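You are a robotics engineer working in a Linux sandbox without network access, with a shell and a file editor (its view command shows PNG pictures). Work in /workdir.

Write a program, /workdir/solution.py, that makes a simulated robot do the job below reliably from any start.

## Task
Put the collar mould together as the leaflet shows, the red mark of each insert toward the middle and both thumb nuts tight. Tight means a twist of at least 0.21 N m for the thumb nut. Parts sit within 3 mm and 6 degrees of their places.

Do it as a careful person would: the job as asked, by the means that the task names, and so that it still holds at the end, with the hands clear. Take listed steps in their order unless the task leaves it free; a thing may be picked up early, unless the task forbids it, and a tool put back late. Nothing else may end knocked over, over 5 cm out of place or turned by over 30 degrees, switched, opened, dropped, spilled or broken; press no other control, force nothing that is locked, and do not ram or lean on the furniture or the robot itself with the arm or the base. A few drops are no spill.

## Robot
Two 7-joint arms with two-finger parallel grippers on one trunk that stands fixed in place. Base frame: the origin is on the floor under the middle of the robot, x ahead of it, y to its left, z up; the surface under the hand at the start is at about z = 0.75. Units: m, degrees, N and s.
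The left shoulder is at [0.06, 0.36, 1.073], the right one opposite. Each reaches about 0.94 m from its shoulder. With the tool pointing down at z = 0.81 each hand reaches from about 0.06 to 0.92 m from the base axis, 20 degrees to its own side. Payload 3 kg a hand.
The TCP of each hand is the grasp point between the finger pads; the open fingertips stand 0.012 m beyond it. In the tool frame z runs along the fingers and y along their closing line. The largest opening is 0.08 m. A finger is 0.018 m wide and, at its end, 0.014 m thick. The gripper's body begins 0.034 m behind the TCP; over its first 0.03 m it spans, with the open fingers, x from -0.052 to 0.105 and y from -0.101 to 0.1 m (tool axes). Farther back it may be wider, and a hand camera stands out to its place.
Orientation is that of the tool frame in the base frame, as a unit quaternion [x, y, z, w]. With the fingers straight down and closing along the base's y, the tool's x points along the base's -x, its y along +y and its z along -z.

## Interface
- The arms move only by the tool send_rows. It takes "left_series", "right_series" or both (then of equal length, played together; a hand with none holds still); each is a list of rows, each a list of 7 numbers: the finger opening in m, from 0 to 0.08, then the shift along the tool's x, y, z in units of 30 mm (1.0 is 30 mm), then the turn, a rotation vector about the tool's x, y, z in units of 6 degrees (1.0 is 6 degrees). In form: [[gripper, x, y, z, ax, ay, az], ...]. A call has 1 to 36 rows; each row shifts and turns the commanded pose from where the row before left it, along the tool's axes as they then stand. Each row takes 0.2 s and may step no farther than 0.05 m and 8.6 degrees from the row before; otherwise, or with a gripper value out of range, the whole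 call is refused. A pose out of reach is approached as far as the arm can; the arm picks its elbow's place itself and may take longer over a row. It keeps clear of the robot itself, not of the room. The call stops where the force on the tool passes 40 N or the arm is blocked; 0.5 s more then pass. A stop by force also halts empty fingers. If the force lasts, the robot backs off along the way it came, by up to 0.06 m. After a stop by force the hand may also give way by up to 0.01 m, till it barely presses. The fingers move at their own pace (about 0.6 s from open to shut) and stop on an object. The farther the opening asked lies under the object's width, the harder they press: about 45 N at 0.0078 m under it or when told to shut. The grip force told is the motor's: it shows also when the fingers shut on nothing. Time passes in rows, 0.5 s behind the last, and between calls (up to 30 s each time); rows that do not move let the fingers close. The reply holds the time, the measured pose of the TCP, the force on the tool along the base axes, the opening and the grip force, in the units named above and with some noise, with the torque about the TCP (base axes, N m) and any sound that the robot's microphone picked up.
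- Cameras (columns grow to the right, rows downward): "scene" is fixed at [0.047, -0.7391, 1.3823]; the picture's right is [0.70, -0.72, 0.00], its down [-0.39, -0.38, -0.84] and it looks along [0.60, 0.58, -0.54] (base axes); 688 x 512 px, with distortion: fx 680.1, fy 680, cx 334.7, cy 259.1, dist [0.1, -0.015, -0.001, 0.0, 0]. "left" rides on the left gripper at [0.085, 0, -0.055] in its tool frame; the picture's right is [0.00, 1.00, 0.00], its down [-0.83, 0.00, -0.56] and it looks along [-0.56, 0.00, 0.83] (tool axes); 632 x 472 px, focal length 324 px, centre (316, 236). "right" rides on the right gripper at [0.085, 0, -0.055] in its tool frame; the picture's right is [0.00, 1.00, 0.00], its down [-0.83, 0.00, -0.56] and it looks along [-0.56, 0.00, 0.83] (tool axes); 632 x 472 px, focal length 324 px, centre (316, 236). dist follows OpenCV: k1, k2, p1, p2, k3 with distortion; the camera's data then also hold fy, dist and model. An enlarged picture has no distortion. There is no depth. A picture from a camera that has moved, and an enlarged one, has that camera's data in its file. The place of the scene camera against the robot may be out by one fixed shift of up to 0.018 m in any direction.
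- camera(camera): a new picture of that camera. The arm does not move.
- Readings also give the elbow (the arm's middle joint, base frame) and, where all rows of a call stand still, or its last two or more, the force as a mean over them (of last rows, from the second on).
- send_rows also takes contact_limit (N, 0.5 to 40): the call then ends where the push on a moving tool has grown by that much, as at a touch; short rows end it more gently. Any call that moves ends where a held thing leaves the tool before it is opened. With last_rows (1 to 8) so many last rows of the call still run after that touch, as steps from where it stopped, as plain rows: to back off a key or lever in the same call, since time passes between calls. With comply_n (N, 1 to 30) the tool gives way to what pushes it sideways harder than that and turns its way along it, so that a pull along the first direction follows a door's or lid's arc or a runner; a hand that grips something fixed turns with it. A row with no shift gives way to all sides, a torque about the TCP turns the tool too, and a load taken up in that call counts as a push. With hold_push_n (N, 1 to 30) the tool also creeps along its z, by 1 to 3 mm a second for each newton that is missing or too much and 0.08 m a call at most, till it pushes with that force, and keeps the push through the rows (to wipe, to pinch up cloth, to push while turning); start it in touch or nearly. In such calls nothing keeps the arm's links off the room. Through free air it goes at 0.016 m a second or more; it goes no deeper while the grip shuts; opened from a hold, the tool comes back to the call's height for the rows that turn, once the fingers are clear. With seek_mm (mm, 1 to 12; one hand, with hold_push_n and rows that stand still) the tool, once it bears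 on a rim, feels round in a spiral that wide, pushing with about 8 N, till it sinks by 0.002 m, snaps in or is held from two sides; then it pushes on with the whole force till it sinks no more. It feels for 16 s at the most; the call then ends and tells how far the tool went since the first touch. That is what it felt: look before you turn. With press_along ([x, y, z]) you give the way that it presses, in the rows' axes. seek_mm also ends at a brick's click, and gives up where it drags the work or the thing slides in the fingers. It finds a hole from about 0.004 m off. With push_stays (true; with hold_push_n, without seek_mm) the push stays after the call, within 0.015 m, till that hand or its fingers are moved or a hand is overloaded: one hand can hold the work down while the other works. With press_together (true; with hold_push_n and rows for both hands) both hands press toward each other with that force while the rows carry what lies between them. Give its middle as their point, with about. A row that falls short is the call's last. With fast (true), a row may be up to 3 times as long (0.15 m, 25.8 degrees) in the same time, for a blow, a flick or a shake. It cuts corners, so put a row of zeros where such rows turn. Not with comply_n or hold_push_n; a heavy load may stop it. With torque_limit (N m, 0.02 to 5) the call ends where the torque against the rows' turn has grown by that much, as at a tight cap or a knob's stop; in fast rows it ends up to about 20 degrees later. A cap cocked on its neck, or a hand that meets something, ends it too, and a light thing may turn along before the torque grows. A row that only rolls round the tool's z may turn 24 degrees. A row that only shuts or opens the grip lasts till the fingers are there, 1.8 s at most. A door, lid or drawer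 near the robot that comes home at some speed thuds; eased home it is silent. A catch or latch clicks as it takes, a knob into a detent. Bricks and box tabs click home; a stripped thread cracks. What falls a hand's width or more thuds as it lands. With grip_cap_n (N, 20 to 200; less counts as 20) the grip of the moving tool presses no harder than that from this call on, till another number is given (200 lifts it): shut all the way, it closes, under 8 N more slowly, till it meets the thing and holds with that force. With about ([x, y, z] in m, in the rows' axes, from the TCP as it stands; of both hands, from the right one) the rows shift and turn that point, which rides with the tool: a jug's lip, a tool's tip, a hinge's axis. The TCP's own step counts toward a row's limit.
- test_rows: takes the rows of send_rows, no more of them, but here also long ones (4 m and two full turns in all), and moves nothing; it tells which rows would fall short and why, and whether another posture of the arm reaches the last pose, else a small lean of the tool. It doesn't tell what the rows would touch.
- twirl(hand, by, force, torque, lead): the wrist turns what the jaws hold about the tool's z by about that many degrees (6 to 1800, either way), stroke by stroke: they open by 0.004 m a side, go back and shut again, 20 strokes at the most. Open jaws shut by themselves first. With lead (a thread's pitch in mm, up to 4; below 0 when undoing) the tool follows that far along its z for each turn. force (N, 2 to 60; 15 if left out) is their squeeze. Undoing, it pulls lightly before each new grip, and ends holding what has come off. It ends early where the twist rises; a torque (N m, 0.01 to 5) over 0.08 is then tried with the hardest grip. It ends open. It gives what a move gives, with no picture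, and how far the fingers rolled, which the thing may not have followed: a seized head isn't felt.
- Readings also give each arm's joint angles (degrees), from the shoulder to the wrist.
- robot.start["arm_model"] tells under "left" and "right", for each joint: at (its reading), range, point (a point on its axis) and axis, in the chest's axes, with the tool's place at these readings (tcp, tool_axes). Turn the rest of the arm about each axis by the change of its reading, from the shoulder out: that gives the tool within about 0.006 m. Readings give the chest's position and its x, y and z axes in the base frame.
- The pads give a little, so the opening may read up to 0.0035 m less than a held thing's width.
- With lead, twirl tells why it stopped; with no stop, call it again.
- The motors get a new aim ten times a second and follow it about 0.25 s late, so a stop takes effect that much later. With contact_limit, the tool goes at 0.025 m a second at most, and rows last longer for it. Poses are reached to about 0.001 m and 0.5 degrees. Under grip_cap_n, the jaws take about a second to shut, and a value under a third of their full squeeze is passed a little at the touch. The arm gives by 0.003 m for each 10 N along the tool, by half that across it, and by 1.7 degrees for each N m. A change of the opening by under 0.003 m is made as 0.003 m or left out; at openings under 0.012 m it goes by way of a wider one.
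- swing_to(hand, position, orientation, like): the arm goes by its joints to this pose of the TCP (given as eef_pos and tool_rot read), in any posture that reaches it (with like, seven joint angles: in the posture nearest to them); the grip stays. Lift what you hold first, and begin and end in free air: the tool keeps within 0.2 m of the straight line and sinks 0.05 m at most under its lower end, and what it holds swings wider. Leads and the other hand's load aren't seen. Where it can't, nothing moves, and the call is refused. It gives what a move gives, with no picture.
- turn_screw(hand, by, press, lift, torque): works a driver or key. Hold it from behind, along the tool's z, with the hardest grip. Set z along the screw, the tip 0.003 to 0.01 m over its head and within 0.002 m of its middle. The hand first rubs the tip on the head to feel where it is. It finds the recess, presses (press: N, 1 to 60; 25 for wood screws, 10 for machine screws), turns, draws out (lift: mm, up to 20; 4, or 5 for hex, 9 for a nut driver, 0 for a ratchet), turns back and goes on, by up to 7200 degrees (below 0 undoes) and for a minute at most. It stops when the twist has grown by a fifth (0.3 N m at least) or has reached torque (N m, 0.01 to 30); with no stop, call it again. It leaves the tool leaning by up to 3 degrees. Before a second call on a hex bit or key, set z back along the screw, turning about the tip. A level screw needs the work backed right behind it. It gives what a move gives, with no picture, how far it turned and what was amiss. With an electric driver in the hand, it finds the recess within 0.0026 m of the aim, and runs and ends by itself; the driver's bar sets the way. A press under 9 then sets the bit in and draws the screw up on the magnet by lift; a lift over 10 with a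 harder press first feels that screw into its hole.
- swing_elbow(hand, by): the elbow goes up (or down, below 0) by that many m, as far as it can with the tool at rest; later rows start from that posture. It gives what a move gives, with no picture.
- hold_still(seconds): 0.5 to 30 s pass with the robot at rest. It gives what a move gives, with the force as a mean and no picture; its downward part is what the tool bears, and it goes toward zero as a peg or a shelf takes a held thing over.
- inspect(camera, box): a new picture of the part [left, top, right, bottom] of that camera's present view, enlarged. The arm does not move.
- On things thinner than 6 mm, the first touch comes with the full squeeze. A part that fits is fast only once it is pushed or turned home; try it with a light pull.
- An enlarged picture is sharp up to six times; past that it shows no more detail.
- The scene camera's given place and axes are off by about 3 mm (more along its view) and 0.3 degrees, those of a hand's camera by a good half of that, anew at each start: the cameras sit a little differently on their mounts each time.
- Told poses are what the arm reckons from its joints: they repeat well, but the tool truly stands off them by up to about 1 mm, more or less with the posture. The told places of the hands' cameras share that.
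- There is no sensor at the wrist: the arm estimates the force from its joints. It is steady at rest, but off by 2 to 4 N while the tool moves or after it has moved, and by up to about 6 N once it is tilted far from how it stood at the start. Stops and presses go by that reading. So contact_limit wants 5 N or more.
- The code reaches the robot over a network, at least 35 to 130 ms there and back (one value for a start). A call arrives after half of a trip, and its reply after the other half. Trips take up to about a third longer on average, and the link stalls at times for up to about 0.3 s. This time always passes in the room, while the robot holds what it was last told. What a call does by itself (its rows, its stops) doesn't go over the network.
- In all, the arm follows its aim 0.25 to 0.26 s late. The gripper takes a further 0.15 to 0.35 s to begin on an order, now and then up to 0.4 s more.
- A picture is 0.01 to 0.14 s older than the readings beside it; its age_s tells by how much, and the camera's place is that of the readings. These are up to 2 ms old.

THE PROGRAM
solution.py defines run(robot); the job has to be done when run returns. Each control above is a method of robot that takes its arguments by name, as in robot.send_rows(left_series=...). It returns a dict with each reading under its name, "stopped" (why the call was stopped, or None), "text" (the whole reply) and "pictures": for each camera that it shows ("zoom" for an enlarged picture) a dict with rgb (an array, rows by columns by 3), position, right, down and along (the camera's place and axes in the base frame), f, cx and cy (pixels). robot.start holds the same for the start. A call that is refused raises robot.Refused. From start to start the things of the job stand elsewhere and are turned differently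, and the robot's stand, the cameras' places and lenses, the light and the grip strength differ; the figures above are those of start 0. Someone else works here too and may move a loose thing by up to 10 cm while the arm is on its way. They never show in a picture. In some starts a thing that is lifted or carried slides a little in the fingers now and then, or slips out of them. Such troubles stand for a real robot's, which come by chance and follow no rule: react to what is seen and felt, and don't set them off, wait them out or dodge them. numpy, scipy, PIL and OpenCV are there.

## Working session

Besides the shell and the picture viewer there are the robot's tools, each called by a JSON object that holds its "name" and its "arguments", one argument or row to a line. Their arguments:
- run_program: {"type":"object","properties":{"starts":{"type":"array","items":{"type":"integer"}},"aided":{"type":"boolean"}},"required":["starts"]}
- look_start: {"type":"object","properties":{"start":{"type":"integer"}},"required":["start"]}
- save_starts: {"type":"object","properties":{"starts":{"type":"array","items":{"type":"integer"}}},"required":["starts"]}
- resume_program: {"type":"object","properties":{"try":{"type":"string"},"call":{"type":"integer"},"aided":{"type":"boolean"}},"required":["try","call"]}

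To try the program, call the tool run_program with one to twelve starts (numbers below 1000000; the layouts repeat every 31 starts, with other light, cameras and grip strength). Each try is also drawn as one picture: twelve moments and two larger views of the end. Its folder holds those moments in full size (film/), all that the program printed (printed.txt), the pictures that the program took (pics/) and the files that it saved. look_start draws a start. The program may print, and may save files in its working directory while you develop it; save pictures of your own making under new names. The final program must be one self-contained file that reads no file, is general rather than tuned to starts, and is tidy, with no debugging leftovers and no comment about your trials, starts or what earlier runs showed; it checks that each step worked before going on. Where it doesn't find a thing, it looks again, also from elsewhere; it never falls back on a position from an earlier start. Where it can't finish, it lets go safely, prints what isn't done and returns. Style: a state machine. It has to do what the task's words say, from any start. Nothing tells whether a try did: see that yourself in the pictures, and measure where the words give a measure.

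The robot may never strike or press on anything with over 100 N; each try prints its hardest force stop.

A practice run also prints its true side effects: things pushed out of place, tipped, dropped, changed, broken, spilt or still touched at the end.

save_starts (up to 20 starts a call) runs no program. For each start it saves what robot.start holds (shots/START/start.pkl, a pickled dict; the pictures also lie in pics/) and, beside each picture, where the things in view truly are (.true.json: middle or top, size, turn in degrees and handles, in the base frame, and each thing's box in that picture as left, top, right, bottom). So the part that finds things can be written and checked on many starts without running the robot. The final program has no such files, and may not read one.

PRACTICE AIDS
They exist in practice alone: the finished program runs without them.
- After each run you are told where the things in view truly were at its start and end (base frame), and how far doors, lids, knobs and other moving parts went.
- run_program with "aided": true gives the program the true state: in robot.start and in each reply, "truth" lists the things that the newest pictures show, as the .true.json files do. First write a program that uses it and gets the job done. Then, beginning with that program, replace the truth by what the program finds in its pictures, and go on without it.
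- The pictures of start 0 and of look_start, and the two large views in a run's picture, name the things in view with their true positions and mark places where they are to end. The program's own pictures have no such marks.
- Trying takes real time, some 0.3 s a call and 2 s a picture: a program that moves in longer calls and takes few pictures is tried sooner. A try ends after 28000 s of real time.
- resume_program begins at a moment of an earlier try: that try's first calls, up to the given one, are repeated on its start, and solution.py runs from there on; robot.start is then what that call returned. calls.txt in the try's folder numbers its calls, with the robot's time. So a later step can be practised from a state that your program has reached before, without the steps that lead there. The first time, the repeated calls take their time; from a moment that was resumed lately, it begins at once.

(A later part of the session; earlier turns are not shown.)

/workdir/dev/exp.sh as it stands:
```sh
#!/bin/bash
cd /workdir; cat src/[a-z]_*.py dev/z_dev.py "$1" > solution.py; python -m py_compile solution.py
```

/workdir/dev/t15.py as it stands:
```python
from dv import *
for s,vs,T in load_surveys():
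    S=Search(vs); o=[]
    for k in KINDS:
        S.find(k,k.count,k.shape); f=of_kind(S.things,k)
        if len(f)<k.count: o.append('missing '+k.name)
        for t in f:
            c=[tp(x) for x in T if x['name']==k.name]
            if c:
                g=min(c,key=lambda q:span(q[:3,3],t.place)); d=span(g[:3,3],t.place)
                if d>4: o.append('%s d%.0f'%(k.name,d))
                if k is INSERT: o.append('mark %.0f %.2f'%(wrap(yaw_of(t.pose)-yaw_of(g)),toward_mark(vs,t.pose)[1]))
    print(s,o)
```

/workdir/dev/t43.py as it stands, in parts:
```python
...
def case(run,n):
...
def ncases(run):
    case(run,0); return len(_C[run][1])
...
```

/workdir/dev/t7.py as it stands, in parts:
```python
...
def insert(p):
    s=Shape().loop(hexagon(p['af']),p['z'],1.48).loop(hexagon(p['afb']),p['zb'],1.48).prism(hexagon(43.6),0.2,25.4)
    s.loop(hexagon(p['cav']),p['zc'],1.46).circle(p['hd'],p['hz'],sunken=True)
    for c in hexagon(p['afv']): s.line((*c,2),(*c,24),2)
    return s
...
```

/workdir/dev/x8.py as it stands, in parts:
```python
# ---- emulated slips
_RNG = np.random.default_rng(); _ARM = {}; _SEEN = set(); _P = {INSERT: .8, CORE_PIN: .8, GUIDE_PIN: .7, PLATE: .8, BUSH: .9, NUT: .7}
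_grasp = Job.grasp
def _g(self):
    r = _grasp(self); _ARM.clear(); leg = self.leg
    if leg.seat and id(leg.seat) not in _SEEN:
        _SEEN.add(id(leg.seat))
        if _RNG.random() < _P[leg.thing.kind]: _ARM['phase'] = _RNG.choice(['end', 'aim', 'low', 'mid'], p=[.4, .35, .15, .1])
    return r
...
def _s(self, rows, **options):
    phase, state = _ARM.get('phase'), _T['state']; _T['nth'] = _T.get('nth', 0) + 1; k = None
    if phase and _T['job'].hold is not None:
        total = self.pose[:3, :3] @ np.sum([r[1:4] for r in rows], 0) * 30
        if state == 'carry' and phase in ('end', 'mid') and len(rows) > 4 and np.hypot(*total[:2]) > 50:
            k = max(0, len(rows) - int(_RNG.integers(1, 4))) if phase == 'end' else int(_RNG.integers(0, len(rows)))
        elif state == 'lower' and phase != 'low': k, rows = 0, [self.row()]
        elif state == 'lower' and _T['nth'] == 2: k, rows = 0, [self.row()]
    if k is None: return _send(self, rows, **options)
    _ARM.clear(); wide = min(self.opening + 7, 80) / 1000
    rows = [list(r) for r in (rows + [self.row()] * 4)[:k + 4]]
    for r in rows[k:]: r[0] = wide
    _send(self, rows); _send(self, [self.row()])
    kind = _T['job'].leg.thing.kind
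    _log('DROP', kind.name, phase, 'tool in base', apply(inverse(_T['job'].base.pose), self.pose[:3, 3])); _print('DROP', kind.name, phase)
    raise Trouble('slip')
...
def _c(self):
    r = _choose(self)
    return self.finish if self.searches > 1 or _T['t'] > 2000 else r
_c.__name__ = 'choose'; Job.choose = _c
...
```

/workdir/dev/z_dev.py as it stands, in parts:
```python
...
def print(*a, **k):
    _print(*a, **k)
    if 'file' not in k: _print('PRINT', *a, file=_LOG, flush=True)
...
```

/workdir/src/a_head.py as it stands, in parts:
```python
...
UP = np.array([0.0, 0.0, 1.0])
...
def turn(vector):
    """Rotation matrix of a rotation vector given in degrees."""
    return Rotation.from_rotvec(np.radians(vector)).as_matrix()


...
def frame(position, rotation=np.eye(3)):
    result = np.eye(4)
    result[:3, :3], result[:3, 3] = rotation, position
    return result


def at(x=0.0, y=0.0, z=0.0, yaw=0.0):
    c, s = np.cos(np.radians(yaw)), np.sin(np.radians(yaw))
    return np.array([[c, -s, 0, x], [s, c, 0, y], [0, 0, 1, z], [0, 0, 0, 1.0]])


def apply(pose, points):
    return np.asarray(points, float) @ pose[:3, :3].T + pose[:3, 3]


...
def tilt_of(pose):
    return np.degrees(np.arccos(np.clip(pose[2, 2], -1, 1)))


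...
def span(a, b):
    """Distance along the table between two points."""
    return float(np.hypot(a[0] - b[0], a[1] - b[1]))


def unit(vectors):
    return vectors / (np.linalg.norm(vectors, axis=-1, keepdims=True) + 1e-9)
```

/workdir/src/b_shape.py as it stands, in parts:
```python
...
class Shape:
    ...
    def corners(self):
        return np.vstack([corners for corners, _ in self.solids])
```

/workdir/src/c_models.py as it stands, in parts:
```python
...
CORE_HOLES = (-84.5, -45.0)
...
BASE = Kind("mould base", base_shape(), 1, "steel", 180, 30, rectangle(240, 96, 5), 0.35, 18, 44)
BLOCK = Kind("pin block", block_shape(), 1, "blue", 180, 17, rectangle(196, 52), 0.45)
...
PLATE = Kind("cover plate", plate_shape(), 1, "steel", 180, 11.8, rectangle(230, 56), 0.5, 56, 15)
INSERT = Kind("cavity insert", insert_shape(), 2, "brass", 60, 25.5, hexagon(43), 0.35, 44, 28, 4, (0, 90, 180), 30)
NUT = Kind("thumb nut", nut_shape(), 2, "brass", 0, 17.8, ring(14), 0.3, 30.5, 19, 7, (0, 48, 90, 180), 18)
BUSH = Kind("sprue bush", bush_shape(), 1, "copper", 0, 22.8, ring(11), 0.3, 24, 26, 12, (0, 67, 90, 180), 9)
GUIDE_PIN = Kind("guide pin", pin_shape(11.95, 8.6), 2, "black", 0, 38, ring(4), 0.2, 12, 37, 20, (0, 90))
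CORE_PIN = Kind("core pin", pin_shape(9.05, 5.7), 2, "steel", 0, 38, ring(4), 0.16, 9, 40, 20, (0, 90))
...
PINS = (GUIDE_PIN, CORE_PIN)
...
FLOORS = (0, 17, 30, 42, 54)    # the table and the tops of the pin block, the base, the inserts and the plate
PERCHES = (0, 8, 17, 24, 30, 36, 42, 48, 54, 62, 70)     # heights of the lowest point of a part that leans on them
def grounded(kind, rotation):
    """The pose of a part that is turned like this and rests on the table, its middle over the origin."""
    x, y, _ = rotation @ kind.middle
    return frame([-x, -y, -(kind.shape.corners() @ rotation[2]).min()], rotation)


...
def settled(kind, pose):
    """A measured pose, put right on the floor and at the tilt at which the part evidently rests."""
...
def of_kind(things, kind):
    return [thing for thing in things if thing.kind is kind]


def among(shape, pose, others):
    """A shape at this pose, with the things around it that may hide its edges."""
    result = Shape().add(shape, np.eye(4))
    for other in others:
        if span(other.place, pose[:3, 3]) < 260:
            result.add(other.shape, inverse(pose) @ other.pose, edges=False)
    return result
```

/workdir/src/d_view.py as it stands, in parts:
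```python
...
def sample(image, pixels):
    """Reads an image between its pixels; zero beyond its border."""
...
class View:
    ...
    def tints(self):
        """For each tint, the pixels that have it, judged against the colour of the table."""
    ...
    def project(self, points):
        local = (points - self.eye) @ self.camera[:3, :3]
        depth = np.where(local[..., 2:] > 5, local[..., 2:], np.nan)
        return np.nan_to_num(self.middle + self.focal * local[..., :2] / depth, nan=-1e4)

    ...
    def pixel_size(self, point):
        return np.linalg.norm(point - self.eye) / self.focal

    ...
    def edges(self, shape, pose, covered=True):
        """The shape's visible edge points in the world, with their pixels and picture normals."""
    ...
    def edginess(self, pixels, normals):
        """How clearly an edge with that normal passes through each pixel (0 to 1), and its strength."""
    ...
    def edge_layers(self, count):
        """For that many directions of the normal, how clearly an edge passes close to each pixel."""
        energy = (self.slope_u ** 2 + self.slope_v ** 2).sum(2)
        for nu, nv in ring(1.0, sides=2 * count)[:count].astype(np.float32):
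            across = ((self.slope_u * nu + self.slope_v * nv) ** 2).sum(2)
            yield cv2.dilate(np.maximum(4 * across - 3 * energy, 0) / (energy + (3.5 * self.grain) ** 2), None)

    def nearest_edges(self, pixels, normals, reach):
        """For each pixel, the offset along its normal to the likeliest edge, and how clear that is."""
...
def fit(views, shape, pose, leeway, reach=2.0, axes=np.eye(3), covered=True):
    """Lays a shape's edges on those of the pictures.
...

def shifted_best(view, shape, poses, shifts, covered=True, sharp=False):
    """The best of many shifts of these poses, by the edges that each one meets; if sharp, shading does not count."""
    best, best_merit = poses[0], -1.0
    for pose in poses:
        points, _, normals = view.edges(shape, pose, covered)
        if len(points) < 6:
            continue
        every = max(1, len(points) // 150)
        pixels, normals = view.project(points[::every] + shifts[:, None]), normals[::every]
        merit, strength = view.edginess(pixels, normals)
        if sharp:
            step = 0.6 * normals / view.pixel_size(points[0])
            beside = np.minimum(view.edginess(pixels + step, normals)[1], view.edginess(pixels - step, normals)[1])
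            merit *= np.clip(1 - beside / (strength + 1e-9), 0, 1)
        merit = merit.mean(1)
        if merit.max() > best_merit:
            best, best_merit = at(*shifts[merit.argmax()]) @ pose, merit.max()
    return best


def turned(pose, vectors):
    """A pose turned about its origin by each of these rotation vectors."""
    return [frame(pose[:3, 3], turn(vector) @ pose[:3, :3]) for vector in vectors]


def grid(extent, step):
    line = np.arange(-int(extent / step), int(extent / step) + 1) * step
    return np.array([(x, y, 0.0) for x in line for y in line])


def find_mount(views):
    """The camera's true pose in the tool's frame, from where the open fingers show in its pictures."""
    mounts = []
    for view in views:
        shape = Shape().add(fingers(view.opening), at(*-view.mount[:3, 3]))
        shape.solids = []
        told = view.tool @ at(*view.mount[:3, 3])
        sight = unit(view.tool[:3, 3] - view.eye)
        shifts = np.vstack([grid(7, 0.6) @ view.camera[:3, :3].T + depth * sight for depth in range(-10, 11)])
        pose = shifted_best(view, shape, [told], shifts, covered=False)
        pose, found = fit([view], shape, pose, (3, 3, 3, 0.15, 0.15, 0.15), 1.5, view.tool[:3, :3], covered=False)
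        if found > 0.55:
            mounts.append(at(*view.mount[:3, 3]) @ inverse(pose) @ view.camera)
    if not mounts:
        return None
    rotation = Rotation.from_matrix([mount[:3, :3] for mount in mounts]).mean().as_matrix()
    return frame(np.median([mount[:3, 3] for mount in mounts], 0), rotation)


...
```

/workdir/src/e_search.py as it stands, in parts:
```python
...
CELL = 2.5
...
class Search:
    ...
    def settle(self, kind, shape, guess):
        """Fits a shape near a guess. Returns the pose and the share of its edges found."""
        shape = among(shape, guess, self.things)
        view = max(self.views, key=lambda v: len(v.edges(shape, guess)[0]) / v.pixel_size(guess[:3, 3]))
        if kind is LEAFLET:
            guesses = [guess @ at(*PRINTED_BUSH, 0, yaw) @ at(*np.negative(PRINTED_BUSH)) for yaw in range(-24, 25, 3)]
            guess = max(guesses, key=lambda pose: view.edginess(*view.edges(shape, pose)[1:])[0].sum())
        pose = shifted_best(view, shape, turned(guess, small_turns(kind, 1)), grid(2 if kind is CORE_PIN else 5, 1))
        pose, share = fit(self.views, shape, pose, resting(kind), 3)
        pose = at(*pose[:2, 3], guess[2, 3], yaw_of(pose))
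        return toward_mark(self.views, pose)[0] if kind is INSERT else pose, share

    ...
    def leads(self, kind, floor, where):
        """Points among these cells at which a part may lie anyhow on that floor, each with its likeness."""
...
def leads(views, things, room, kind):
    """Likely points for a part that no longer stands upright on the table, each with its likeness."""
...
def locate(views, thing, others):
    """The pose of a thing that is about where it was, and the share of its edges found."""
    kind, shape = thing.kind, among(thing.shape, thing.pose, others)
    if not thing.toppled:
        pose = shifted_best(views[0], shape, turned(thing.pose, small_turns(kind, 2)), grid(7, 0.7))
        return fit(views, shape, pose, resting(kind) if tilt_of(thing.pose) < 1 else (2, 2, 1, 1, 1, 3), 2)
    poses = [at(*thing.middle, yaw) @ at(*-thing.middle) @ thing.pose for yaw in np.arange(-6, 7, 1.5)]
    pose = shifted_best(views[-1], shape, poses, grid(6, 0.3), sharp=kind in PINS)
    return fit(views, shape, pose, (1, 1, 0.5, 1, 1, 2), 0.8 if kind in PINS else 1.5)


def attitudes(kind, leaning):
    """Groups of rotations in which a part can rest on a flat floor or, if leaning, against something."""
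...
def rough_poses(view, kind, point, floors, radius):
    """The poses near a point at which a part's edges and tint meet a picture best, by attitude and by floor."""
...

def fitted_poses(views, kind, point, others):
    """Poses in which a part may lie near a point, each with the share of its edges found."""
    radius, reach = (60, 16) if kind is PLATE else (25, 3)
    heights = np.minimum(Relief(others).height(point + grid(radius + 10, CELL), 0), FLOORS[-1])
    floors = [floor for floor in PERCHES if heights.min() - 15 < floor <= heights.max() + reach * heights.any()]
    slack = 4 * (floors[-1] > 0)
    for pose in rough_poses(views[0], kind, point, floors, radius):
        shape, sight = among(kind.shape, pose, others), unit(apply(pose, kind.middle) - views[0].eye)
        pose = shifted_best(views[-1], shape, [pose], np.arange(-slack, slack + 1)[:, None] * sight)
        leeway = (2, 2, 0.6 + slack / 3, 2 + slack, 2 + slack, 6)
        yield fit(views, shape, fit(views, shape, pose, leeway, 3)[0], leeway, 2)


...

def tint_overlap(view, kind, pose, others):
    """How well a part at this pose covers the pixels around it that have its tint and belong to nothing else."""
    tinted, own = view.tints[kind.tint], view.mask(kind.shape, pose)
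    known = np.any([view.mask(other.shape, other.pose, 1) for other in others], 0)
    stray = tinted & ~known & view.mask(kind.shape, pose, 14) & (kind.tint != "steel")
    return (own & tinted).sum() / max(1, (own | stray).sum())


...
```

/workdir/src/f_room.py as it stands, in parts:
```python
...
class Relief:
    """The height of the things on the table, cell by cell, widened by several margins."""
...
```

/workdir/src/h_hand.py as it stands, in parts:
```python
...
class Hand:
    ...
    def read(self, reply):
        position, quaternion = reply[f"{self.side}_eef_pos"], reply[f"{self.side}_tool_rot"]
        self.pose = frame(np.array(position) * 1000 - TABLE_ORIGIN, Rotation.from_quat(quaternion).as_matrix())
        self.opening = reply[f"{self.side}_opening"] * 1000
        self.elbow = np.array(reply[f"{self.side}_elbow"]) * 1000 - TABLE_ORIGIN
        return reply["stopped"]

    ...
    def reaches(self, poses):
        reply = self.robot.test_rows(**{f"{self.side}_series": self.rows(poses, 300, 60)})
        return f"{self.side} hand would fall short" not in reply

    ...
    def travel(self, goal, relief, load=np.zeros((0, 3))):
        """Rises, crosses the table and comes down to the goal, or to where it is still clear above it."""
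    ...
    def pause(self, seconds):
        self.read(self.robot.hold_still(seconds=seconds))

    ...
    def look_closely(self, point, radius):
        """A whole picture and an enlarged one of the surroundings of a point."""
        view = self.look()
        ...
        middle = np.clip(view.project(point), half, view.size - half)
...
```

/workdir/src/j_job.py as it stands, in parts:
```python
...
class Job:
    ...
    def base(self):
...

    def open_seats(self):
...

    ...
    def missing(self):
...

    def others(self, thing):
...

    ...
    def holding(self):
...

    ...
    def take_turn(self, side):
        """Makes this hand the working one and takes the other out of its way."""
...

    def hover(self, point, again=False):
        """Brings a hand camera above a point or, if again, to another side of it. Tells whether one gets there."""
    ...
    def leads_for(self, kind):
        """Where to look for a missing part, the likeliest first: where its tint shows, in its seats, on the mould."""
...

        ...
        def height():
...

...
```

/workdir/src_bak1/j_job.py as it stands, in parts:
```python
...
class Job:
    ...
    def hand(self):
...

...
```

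```bash
cd /workdir && cp -r src src_bak3 && python - <<'EOF'
import re
def sub(f,a,b,n=1):
    s=open(f).read(); assert s.count(a)>=1,(f,a); open(f,'w').write(s.replace(a,b) if n==0 else s.replace(a,b,n))
D='src/d_view.py'; E='src/e_search.py'; J='src/j_job.py'
s=open(D).read()
a=s.index('def shifted_best'); b=s.index('def turned')
s=s[:a]+'''def agreement(view, shape, pose):
    """The share of a shape's visible edges that a picture shows."""
    points, pixels, normals = view.edges(shape, pose)
    size = view.pixel_size(pose[:3, 3])
    offsets, clear = view.nearest_edges(pixels, normals, max(1.5, 0.6 / size))
    return ((clear > 0.3) & (np.abs(offsets) < max(1.0, 0.7 / size))).sum() / max(len(points), 30)


def shifted_best(views, shape, poses, shifts, covered=True, sharp=False):
    """The best of many shifts of these poses, by the edges that each one meets; if sharp, shading does not count."""
    merits = np.zeros((len(poses), len(shifts)))
    for (row, pose), view in itertools.product(enumerate(poses), views):
        points, _, normals = view.edges(shape, pose, covered)
        if len(points) < 6:
            continue
        every = max(1, len(points) // 150)
        pixels, normals = view.project(points[::every] + shifts[:, None]), normals[::every]
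        merit, strength = view.edginess(pixels, normals)
        if sharp:
            step = 0.6 * normals / view.pixel_size(points[0])
            beside = np.minimum(view.edginess(pixels + step, normals)[1], view.edginess(pixels - step, normals)[1])
            merit *= np.clip(1 - beside / (strength + 1e-9), 0, 1)
        merits[row] += merit.mean(1)
    row, column = np.unravel_index(merits.argmax(), merits.shape)
    return at(*shifts[column]) @ poses[row] if merits.any() else poses[len(poses) // 2]


'''+s[b:]
s=s.replace('''def turned(pose, vectors):
    """A pose turned about its origin by each of these rotation vectors."""
    return [frame(pose[:3, 3], turn(vector) @ pose[:3, :3]) for vector in vectors]''','''def turned(pose, vectors, pivot=np.zeros(3)):
    """A pose turned by each of these rotation vectors, about a point that is given in its own frame."""
    return [frame(apply(pose, pivot), turn(vector) @ pose[:3, :3]) @ at(*-pivot) for vector in vectors]''')
s=s.replace('shifted_best(view, shape, [told]','shifted_best([view], shape, [told]')
open(D,'w').write(s)
s=open(E).read()
s=s.replace('shifted_best(view, shape, turned(guess','shifted_best([view], shape, turned(guess')
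s=s.replace('shifted_best(views[0], shape','shifted_best(views[:1], shape').replace('shifted_best(views[-1], ','shifted_best(views[-1:], ')
s=s.replace('''    poses = [at(*thing.middle, yaw) @ at(*-thing.middle) @ thing.pose for yaw in np.arange(-6, 7, 1.5)]
''','''    poses = turned(thing.pose, np.arange(-6, 7, 1.5)[:, None] * UP, kind.middle)
''')
a=s.index('def fitted_poses'); b=s.index('def tint_overlap')
s=s[:a]+'''def rough_pin_poses(views, kind, point, floors, radius):
    """The poses near a point at which a pin meets, in every picture, a bar of its length that is shaded lengthwise."""
    levels = np.arange(floors[0] + kind.width / 2, floors[-1] + 22, 2.5)
    places = ((point * [1, 1, 0] + grid(radius, 1.5))[:, None] + UP * levels[:, None]).reshape(-1, 3)
    rotations = sum(attitudes(kind, floors[-1] > 0), [])
    merits = np.full((len(rotations), len(places)), np.inf, np.float32)
    for view in views:
        width, pixels = int(0.8 * kind.width / view.pixel_size(point)), view.project(places)
        layers = [cv2.blur(layer + view.tints[kind.tint] / 2, (width, width)) for layer in view.edge_layers(24)]
        for row, rotation in zip(merits, rotations):
            du, dv = view.project(point + rotation[:, 2]) - view.project(point)
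            layer = layers[round(np.arctan2(du, -dv) * 24 / np.pi) % 24]
            bar = sum(weight * cv2.warpAffine(layer, np.float32([[1, 0, way * du], [0, 1, way * dv]]), layer.shape[::-1])
                      for way, weight in zip((-26, -15, -5, 5, 15, 26), (-1, 1, 1, 1, 1, -1)))
            np.minimum(row, sample(bar.astype(np.float32), pixels), out=row)
    for row, rotation in zip(merits, rotations):
        lowest = apply(grounded(kind, rotation), kind.middle)[2]
        row[(places[:, 2] < floors[0] + lowest - 2) | (places[:, 2] > floors[-1] + lowest + 3)] = 0
    for _ in range(16):
        row, column = np.unravel_index(merits.argmax(), merits.shape)
        yield frame(places[column] - rotations[row] @ kind.middle, rotations[row])
        alike = np.abs(np.array(rotations)[:, :, 2] @ rotations[row][:, 2]) > 0.98
        merits[np.ix_(alike, np.linalg.norm(places - places[column], axis=1) < 7)] = 0


def fitted_poses(views, kind, point, others):
    """Poses in which a part may lie near a point."""
    radius, reach = (60, 16) if kind is PLATE else (25, 3)
    heights = np.minimum(Relief(others).height(point + grid(radius + 10, CELL), 0), FLOORS[-1])
    floors = [floor for floor in PERCHES if heights.min() - 15 < floor <= heights.max() + reach * heights.any()]
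    slack, wholes = 4 * (floors[-1] > 0), [views[0], views[-2 if len(views) == 2 else -1]]
    leeway = (2, 2, 0.6 + slack / 3, 2 + slack, 2 + slack, 6)
    if kind in PINS:
        for pose in rough_pin_poses(wholes, kind, point, floors, radius):
            shape, across = among(kind.shape, pose, others), pose[:3, :3].T
            poses = turned(pose, grid(5, 5) @ across, kind.middle)
            pose = shifted_best(views[1:3], shape, poses, grid(3.6, 0.6) @ across, sharp=True)
            pose = fit(views, shape, pose, leeway, 1.2)[0]
            pose = shifted_best(views[1:3], shape, [pose], np.arange(-9, 9.1, 0.5)[:, None] * pose[:3, 2])
            yield fit(views, among(kind.shape, pose, others), pose, leeway, 1.5)[0]
        return
    for pose in rough_poses(views[0], kind, point, floors, radius):
        shape, sight = among(kind.shape, pose, others), unit(apply(pose, kind.middle) - views[0].eye)
        pose = shifted_best(views[-1:], shape, [pose], np.arange(-slack, slack + 1)[:, None] * sight)
        yield fit(views, shape, fit(views, shape, pose, leeway, 3)[0], leeway, 2)[0]


def locate_part(views, kind, point, others):
    """The pose of a part that lies anyhow near a point, from pictures taken at two places; None if there is none."""
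    relief, best, best_merit = Relief(others), None, 0.0
    for pose in fitted_poses(views, kind, point, others):
        middle, foot = apply(pose, kind.middle), apply(pose, kind.shape.corners())[:, 2].min()
        borne = -4 < foot < relief.height(apply(pose, kind.shape.points), 1).max() + 4
        shares = [agreement(view, among(kind.shape, pose, others), pose) for view in views]
        share = min(np.mean(shares[:2]), np.mean(shares[-2:]))
        if share < 0.42 or not borne or middle[2] < relief.height(middle, 0) - 8:
            continue
        if kind is CORE_PIN and min(gleam(view, pose) for view in views[1:3]) < 0.15:
            continue
        overlap = np.mean([tint_overlap(view, kind, pose, others) for view in (views[0], views[-1])])
        merit = share + overlap / 2 + 0.04 * (settled(kind, pose) is not pose)
        if overlap > 0.5 and merit > best_merit:
            best, best_merit = pose, merit
    return best


def gleam(view, pose):
    """By how much a core pin at this pose is brighter along its back than along its sides, as polished steel is."""
    middle, axis = apply(pose, CORE_PIN.middle), pose[:3, 2]
    across = np.linspace(-3.8, 3.8, 13)[:, None] * unit(np.cross(axis, middle - view.eye))
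    points = middle + np.linspace(-15, 15, 16)[:, None, None] * axis + across
    tones = np.log(sample(view.rgb, view.project(points)).mean(-1) + 10)
    return np.percentile(tones - np.linspace(tones[:, 0], tones[:, -1], 13).T, 30, axis=0).max()


'''+s[b:]
open(E,'w').write(s)
sub(J,'shifted_best(views[-1], shape','shifted_best(views[-1:], shape')
EOF
cd dev && cat > t47.py <<'EOF'
from t43 import *
for a in sys.argv[1:]:
    run,ns=a.split(':'); run=run if '_' in run else '029_start'+run
    for n in ns.split(',') if ns else range(ncases(run)):
        V,kind,point,O,res,T=case(run,int(n)); t0=time.time(); out=[]; relief=Relief(O)
        for pose in fitted_poses(V,kind,point,O):
            middle, foot = apply(pose, kind.middle), apply(pose, kind.shape.corners())[:, 2].min()
            borne = -4 < foot < relief.height(apply(pose, kind.shape.points), 1).max() + 4
            if not borne or middle[2] < relief.height(middle, 0) - 8: continue
            sh=[agreement(v,among(kind.shape,pose,O),pose) for v in V]; sh=min(np.mean(sh[:2]),np.mean(sh[-2:]))
            g=min(gleam(v,pose) for v in V[1:3]) if kind is CORE_PIN else 1
            ov=np.mean([tint_overlap(view, kind, pose, O) for view in (V[0], V[-1])])
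            e=min([(np.linalg.norm(c-middle),t) for c,t in T] or [(99,0)])
            out.append((sh,g,ov,min(e[0],99),abs(tilt_of(pose)-90)-abs(e[1]-90)))
        out.sort(key=lambda o:-o[0]-o[2]/2+(o[1]<.15)+(o[2]<.5))
        print(run[-2:],n,kind.name[:5],'near %.0f'%min([np.linalg.norm(c-point) for c,t in T] or [999]),' | '.join('%.2f g%.2f o%.2f e%.0f/%.0f'%o for o in out[:2]),'%.0fs'%(time.time()-t0),flush=True)
EOF
(python t47.py 0:0,4,6,8,11,12,13,14,15,22,26 15:0,1 20:0,1 > o1.txt &  python t47.py 2:0,1,2,3,5,6,9,10,12,17,19 15:2,7,10,12,14 > o2.txt; wait); cat o1.txt o2.txt
```

```text
t0 0 cavit near 5 0.86 g1.00 o0.87 e0/-1 | 0.85 g1.00 o0.87 e1/-1 4s
t0 4 core  near 26 0.33 g0.00 o1.00 e31/-66 | 0.32 g0.03 o0.99 e28/-70 5s
t0 6 core  near 66 0.36 g0.00 o0.98 e62/-83 | 0.35 g0.01 o0.98 e62/-82 6s
t0 8 core  near 169 0.31 g0.05 o1.00 e99/-87 | 0.32 g0.05 o0.96 e99/-79 6s
t0 11 core  near 3 0.54 g0.76 o0.90 e2/3 | 0.47 g0.76 o0.86 e2/-6 5s
t0 12 core  near 9 0.44 g0.67 o0.81 e3/-4 | 0.56 g0.02 o0.86 e2/8 5s
t0 13 core  near 3 0.54 g1.02 o0.89 e1/1 | 0.44 g0.33 o0.89 e2/-6 5s
t0 14 core  near 2 0.52 g0.71 o0.89 e0/1 | 0.46 g0.73 o0.86 e1/-2 5s
t0 15 core  near 4 0.54 g0.88 o0.91 e1/-1 | 0.50 g0.92 o0.92 e1/-3 6s
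t0 22 core  near 2 0.55 g1.03 o0.90 e1/1 | 0.51 g0.92 o0.92 e1/-4 6s
t0 26 core  near 3 0.53 g1.05 o0.88 e1/-2 | 0.50 g0.79 o0.89 e1/-3 7s
15 0 cavit near 8 0.81 g1.00 o0.85 e1/0 | 0.79 g1.00 o0.86 e1/-1 5s
15 1 cavit near 11 0.88 g1.00 o0.86 e0/-1 | 0.83 g1.00 o0.86 e1/-1 1s
20 0 cavit near 5 0.88 g1.00 o0.89 e1/-1 | 0.88 g1.00 o0.89 e1/-1 5s
20 1 cavit near 11 0.88 g1.00 o0.83 e2/-0 | 0.87 g1.00 o0.83 e1/-1 5s
t2 0 cavit near 11 0.92 g1.00 o0.85 e1/0 | 0.92 g1.00 o0.85 e1/0 4s
t2 1 cavit near 8 0.84 g1.00 o0.87 e0/-1 | 0.84 g1.00 o0.87 e0/-1 4s
t2 2 cavit near 1 0.91 g1.00 o0.85 e1/-0 | 0.86 g1.00 o0.85 e1/-1 1s
t2 3 core  near 4 0.54 g0.32 o0.82 e1/-2 | 0.50 g0.25 o0.81 e1/-6 5s
t2 5 core  near 4 0.59 g0.23 o0.83 e1/0 | 0.57 g0.23 o0.83 e1/0 6s
t2 6 core  near 5 0.69 g0.47 o1.00 e1/0 | 0.67 g0.48 o1.00 e1/0 3s
t2 9 guide near 20 0.73 g1.00 o0.84 e1/1 | 0.72 g1.00 o0.85 e1/1 5s
t2 10 guide near 5 0.67 g1.00 o0.86 e1/1 | 0.68 g1.00 o0.84 e1/1 3s
t2 12 guide near 1 0.60 g1.00 o0.82 e1/5 | 0.46 g1.00 o0.83 e2/6 3s
t2 17 guide near 110 0.17 g1.00 o0.19 e99/5 | 0.21 g1.00 o0.10 e99/6 4s
t2 19 guide near 15 0.71 g1.00 o0.86 e0/-1 | 0.34 g1.00 o0.69 e9/-36 5s
15 2 core  near 36 0.39 g0.08 o0.96 e63/-11 | 0.32 g0.03 o0.97 e63/-8 7s
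15 7 core  near 226 0.38 g0.04 o1.00 e99/-29 | 0.34 g0.00 o1.00 e99/-76 6s
15 10 core  near 27 0.38 g0.02 o1.00 e31/-70 | 0.38 g0.03 o0.93 e28/-66 6s
15 12 core  near 35 0.36 g0.02 o0.99 e29/-65 | 0.32 g0.05 o1.00 e29/-90 7s
15 14 core  near 27 0.23 g0.01 o0.99 e31/-45 | 0.17 g0.00 o0.99 e31/-76 6s
```

```bash
cd /workdir && cat > dev/ed.py <<'EOF'
def sub(f,a,b):
    f={'a':'a_head','b':'b_shape','c':'c_models','d':'d_view','e':'e_search','f':'f_room','g':'g_plan','h':'h_hand','j':'j_job'}.get(f,f)
    f=f if '/' in f else f'/workdir/src/{f}.py'
    s=open(f).read(); assert s.count(a)==1,(f,s.count(a),a); open(f,'w').write(s.replace(a,b))
EOF
cd dev && python - <<'EOF'
from ed import sub
sub('e','''    slack, wholes = 4 * (floors[-1] > 0), [views[0], views[-2 if len(views) == 2 else -1]]
''','''    slack = 4 * (floors[-1] > 0)
''')
sub('e','rough_pin_poses(wholes, kind','rough_pin_poses(views[::3], kind')
sub('e','''        if kind is CORE_PIN and min(gleam''','''        if kind is CORE_PIN and share < 0.6 and min(gleam''')
sub('e','''for view in (views[0], views[-1])])''','''for view in views[::3]])''')
sub('e','''    """The pose of a part that lies anyhow near a point, from pictures taken at two places; None if there is none."""''',
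'''    """The pose of a part that lies anyhow near a point; None if there is none.

    The views are a whole and an enlarged one from one place, then an enlarged and a whole one from another.
    """''')
sub('e','''    def guesses(self, kind, count):
        if kind is CORE_PIN:
            for block, side, x in itertools.product(of_kind(self.things, BLOCK), (-1, 1), CORE_HOLES):
                yield block.pose @ at(side * x, 0, 4), 0.5
            return
        likeness''','''    def free_holes(self):
        """The poses of core pins in those holes of the pin block in which no other thing stands."""
        poses = [block.pose @ at(side * x, 0, 4) for block in of_kind(self.things, BLOCK) for side in (-1, 1) for x in CORE_HOLES]
        return [pose for pose in poses if all(span(pose[:3, 3], thing.place) > 12 for thing in self.things)]

    def guesses(self, kind, count):
        """Likely poses for upright things of a kind. A core pin is too faint to stand out by itself."""
        if kind is CORE_PIN:
            return
        likeness''')
sub('j','''                poses = [thing.pose for thing in of_kind(earlier, kind) if not thing.toppled]
''','''                poses = [thing.pose for thing in of_kind(earlier, kind) if not thing.toppled]
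                if kind is CORE_PIN and (self.searches or not unmoved(BLOCK, earlier, search.things)):
                    poses += search.free_holes()
''')
sub('c','''def among(shape''','''def unmoved(kind, before, after):
    return any(span(a.place, b.place) < 5 for a in of_kind(before, kind) for b in of_kind(after, kind))


def among(shape''')
sub('j','''        self.leads = [lead for kind in self.missing() if kind.hold for lead in self.leads_for(kind)]
        return self.hunt
''','''        due = [seat for seat in self.open_seats() if seat.kind is self.open_seats()[0].kind]
        self.leads = [(seat.kind, apply(self.base.pose @ seat.offset, seat.kind.middle), seat)
                      for seat in due if self.mishap or seat.kind in self.missing()]
        self.leads += [lead for kind in self.missing() if kind.hold for lead in self.leads_for(kind)]
        self.mishap = False
        return self.hunt
''')
sub('j','''        """Where to look for a missing part, the likeliest first: where its tint shows, in its seats, on the mould."""
        found = [(value, point, None) for value, point in leads(self.overviews, self.things, self.room, kind)]
        found += [(0.35, apply(self.base.pose @ seat.offset, kind.middle), seat) for seat in of_kind(self.open_seats(), kind)]
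        found += [(0.15, apply(self.base.pose, (x, y, 40)), None) for x in range(-100, 101, 40) for y in (-22, 22)]
        found.sort(key=lambda lead: -lead[0] - 0.25 * np.exp(-span(lead[1], self.lost_at) / 100))
        return [(kind, point, seat) for _, point, seat in found[:18 if self.searches else 8]]
''','''        """Where to look for a missing part, the likeliest first: where it shows, where it fell, on the mould."""
        fall = np.array([*self.lost_at[:2], Relief(self.things).height(self.lost_at, 0).clip(0, 42) + 6])
        found = leads(self.overviews, self.things, self.room, kind) + [(0.25, fall)] * bool(self.lost_at.any())
        found += [(0.15, apply(self.base.pose, (x, y, 40))) for x in range(-100, 101, 40) for y in (-22, 22)]
        points = []
        for _, point in sorted(found, key=lambda lead: -lead[0] - 0.25 * np.exp(-span(lead[1], fall) / 100)):
            points += [point] * all(span(point, other) > 15 for other in points)
        return [(kind, point, None) for point in points[:20 if self.searches else 8]]
''')
sub('j','''        self.leads = [lead for lead in self.leads if lead[0] in self.missing()]
''','''        self.leads = [(kind, point, seat) for kind, point, seat in self.leads if seat or kind in self.missing()]
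''')
sub('j','''        if self.hover(point, again=True):
            views += self.hand.look_closely(point, 55)[::-1]
''','''        views += (self.hand.look_closely(point, 55) if self.hover(point, again=True) else views)[::-1]
''')
sub('j','self.base_settled = self.outdated = False','self.base_settled = self.outdated = self.mishap = False')
sub('j','''        leg = self.leg
        if self.hold is not None:
            self.hand.pause(1)
            self.lost_at = self.hand.pose[:3, 3]
        if self.holding() and''','''        leg, self.mishap = self.leg, self.leg is not None and self.leg.seat is not None or self.mishap
        if self.hold is not None:
            self.hand.pause(1)
            self.lost_at = self.hand.pose[:3, 3]
            if not self.holding() and leg.thing.kind is not BASE:
                self.things = self.others(leg.thing)
        if self.holding() and''')
sub('j','if share < (0.42 if thing.sure else 0.66):','if share < (0.36 if thing.sure else 0.66):')
EOF
cd .. && sed -n '/def recover/,/def finish/p' src/j_job.py
```

```text
    def recover(self):
        """Puts back what the hand holds, or else frees it, so that the table can be looked at anew."""
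        leg, self.mishap = self.leg, self.leg is not None and self.leg.seat is not None or self.mishap
        if self.hold is not None:
            self.hand.pause(1)
            self.lost_at = self.hand.pose[:3, 3]
            if not self.holding() and leg.thing.kind is not BASE:
                self.things = self.others(leg.thing)
        if self.holding() and leg.thing.kind is not BASE and not leg.back:
            self.shunned.append((leg.side, leg.goal @ inverse(self.hold)))
            self.leg, self.tries = replace(leg, goal=leg.thing.pose, seat=None, back=True), 0
            return self.carry
        self.let_go()
        return self.survey

    def finish(self):
```

```bash
cd /workdir/dev && python - <<'EOF'
from ed import sub
sub('j','''        leg, self.mishap = self.leg, self.leg is not None and self.leg.seat is not None or self.mishap
''','''        leg, self.mishap = self.leg, True
''')
sub('j','''        side = min(costs, key=lambda side: costs[side].min())
        if np.isinf(costs[side].min()):
            return False
        self.take_turn(side)
        self.hand.grip = 60.0
        self.hand.travel(tools[costs[side].argmin()], relief)
        return True
''','''        options = sorted((cost, side, index) for side in costs for index, cost in enumerate(costs[side]) if np.isfinite(cost))
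        for _, side, index in options[:5]:
            self.take_turn(side)
            self.hand.grip = 60.0
            if self.hand.reaches([at(z=60) @ self.hand.pose, at(z=60) @ tools[index], tools[index]]):
                self.hand.travel(tools[index], relief)
                return True
        return False
''')
EOF
cat slips.py | head -30; python slips.py 2>&1 | tail -30; grep -h "left the tool\|leaves the tool\|slipped\|slid" ../runs/0[12]*/log.txt | grep -v PRINT | cut -c1-200 | head
```

```text
import glob,re,sys
for f in sorted(glob.glob('/workdir/runs/*/log.txt')):
    if f.split('/')[3][:3]<(sys.argv[1] if len(sys.argv)>1 else '016'): continue
    L=open(f).read().split('\n'); part=None; t0=None; state=None; n=0; held=0; out=[]; total=0
    for l in L:
        m=re.match(r'\s+leg (\w+ \w+)',l)
        if m: part=m.group(1)
        m=re.match(r'([A-Z_]+) t=(\d+)',l)
        if m:
            if m.group(1)=='CARRY' and state=='GRASP': t0=last; n+=1; p0=pos
            if m.group(1)=='RELEASE' and t0: total+=last-t0; t0=None
            state=m.group(1)
        m=re.match(r'\s+#\d+ ([\d.]+) .*?\(([-\d.]+) ([-\d.]+) ([-\d.]+) y',l)
        if m: last=float(m.group(1)); pos=[float(m.group(i)) for i in (2,3,4)]
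        if 'left the tool' in l and 'PRINT' not in l and t0 and 'base' not in (part or ''):
            out.append('%s#%d %s +%.1fs d%.0f z%.0f %s'%(part,n,state,last-t0,sum((a-b)**2 for a,b in zip(pos,p0))**.5,pos[2],re.search(r' o[\d.]+',l).group(0))); t0=None
    if n: print(f.split('/')[3],'carries',n,'held %.0fs'%total,out)
016_start0 carries 7 held 58s ['cover plate#7 CARRY +62.7s d293 z105  o0.0']
018_start0 carries 7 held 56s []
018_start3 carries 10 held 79s ['cavity insert#1 CARRY +2.4s d59 z82  o12.5', 'cover plate#10 RECOVER +37.0s d86 z102  o0.0']
018_start4 carries 14 held 57s ['cavity insert#2 CARRY +1.2s d54 z82  o33.6', 'cover plate#11 RECOVER +28.5s d60 z74  o0.0', 'cover plate#13 RECOVER +21.6s d66 z78  o0.0']
022_start0 carries 10 held 91s []
022_start14 carries 10 held 110s []
022_start7 carries 17 held 95s ['thumb nut#11 RECOVER +2.0s d22 z100  o0.0', 'thumb nut#12 CARRY +1.0s d21 z100  o0.0', 'thumb nut#13 CARRY +1.1s d21 z100  o0.0', 'thumb nut#14 RECOVER +2.1s d21 z100  o0.0', 'thumb nut#15 RECOVER +1.9s d21 z100  o18.6', 'thumb nut#16 CARRY +1.1s d21 z100  o0.0', 'thumb nut#17 CARRY +1.1s d21 z100  o0.0']
022_start8 carries 8 held 72s ['sprue bush#8 CARRY +1.5s d66 z92  o0.0']
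028_start1 carries 12 held 118s []
028_start10 carries 11 held 113s []
028_start7 carries 2 held 0s ['cavity insert#1 CARRY +3.4s d274 z110  o0.0', 'cavity insert#2 LOWER +8.3s d275 z62  o33.8']
028_start8 carries 13 held 103s ['cavity insert#2 CARRY +4.8s d341 z82  o32.8', 'guide pin#8 CARRY +1.1s d69 z105  o0.0']
029_start0 carries 6 held 248s []
029_start15 carries 9 held 327s []
029_start2 carries 27 held 338s []
029_start20 carries 7 held 33s []
  #29 51.6 r send_30  (725.3 -33.2 42.2 y43.4 t0.2) o0.0 F[ 0 -2  0] T-0.15 el[ 346 -247  433] stopped in row 14 (right hand): the held thing left the tool; the commanded pose is now the measured one 
  #54 87.8 r send_30  (723.1 -34.5 42.9 y43.5 t0.3) o0.0 F[ 0 -1  0] T0.06 el[ 346 -248  436] stopped in row 14 (right hand): the held thing left the tool; the commanded pose is now the measured one {
  #79 127.4 r send_30  (721.3 -34.3 42.2 y44.8 t0.3) o0.0 F[-1 -1  0] T0.10 el[ 345 -249  437] stopped in row 14 (right hand): the held thing left the tool; the commanded pose is now the measured one 
  #104 165.5 r send_30  (719.6 -34.7 42.3 y45.2 t0.1) o0.0 F[-2 -2  2] T-0.06 el[ 345 -250  439] stopped in row 14 (right hand): the held thing left the tool; the commanded pose is now the measured on
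  #129 202.3 r send_30  (717.1 -34.3 42.4 y44.4 t0.4) o0.0 F[-4 -1  1] T-0.13 el[ 344 -249  440] stopped in row 14 (right hand): the held thing left the tool; the commanded pose is now the measured on
  #154 239.9 r send_30  (710.7 -29.6 42.4 y42.3 t0.3) o0.0 F[-2  1  1] T-0.09 el[ 341 -247  445] stopped in row 13 (right hand): the held thing left the tool; the commanded pose is now the measured on
  #179 276.0 r send_30  (706.2 -27.3 43.6 y43.8 t0.3) o0.0 F[-1  0  1] T-0.25 el[ 341 -248  447] stopped in row 13 (right hand): the held thing left the tool; the commanded pose is now the measured on
  #204 313.7 r send_30  (707.0 -33.3 43.0 y45.8 t0.1) o0.0 F[-1  0  1] T-0.12 el[ 341 -252  449] stopped in row 14 (right hand): the held thing left the tool; the commanded pose is now the measured on
  #229 351.6 r send_30  (708.2 -32.4 42.6 y45.4 t0.4) o0.0 F[-1  0  1] T-0.09 el[ 342 -251  447] stopped in row 14 (right hand): the held thing left the tool; the commanded pose is now the measured on
  #254 387.0 r send_30  (703.5 -29.2 43.0 y47.4 t0.3) o0.0 F[-2  0  0] T-0.05 el[ 341 -252  450] stopped in row 15 (right hand): the held thing left the tool; the commanded pose is now the measured on
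```

```bash
cd /workdir && python - <<'EOF'
import sys; sys.path.insert(0,'dev')
from ed import sub
sub('/workdir/dev/x8.py',"_P = {INSERT: .8, CORE_PIN: .8, GUIDE_PIN: .7, PLATE: .8, BUSH: .9, NUT: .7}","_P = {INSERT: 0, CORE_PIN: .35, GUIDE_PIN: .35, PLATE: .75, BUSH: .9, NUT: .7}")
sub('/workdir/dev/x8.py',"p=[.4, .35, .15, .1]","p=[.55, .2, .05, .2]")
sub('/workdir/dev/x8.py',"int(_RNG.integers(1, 4))","int(_RNG.integers(1, 5))")
sub('/workdir/dev/x8.py',"_T['t'] > 2000","_T['t'] > 1700 or self.setbacks > 11")
EOF
dev/exp.sh dev/x8.py && cd dev && timeout 500 python t15.py 2>&1 | tail -5
```

```text
38 ['mark 0 0.77', 'mark 0 0.67', 'missing core pin']
39 ['mark -0 0.62', 'mark -1 0.49', 'missing core pin']
40 ['mark 1 0.66', 'mark 3 0.68', 'missing core pin']
41 ['mark 0 0.59', 'mark -2 0.51', 'missing core pin']
42 ['mark -3 0.65', 'mark -0 0.56', 'missing core pin']
```

```bash
cd /workdir/dev && grep -n "find(" t15.py && sed -i -E 's/(\w+)\.find\((kind|k), ?(\w+\.count), ?(\w+\.shape)\)/\1.find(\2,\3,\4,\1.free_holes() if \2 is CORE_PIN else ())/' t15.py && grep -n "find(" t15.py && timeout 500 python t15.py 2>&1 | sed -E "s/'mark[^']*',? ?//g" | tr '\n' ' '
```

```text
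5:        S.find(k,k.count,k.shape); f=of_kind(S.things,k)
5:        S.find(k,k.count,k.shape,S.free_holes() if k is CORE_PIN else ()); f=of_kind(S.things,k)
31 [] 32 ['core pin d5'] 33 [] 34 [] 35 [] 36 ['leaflet d4', ] 37 [] 38 [] 39 [] 40 [] 41 [] 42 [] 
```

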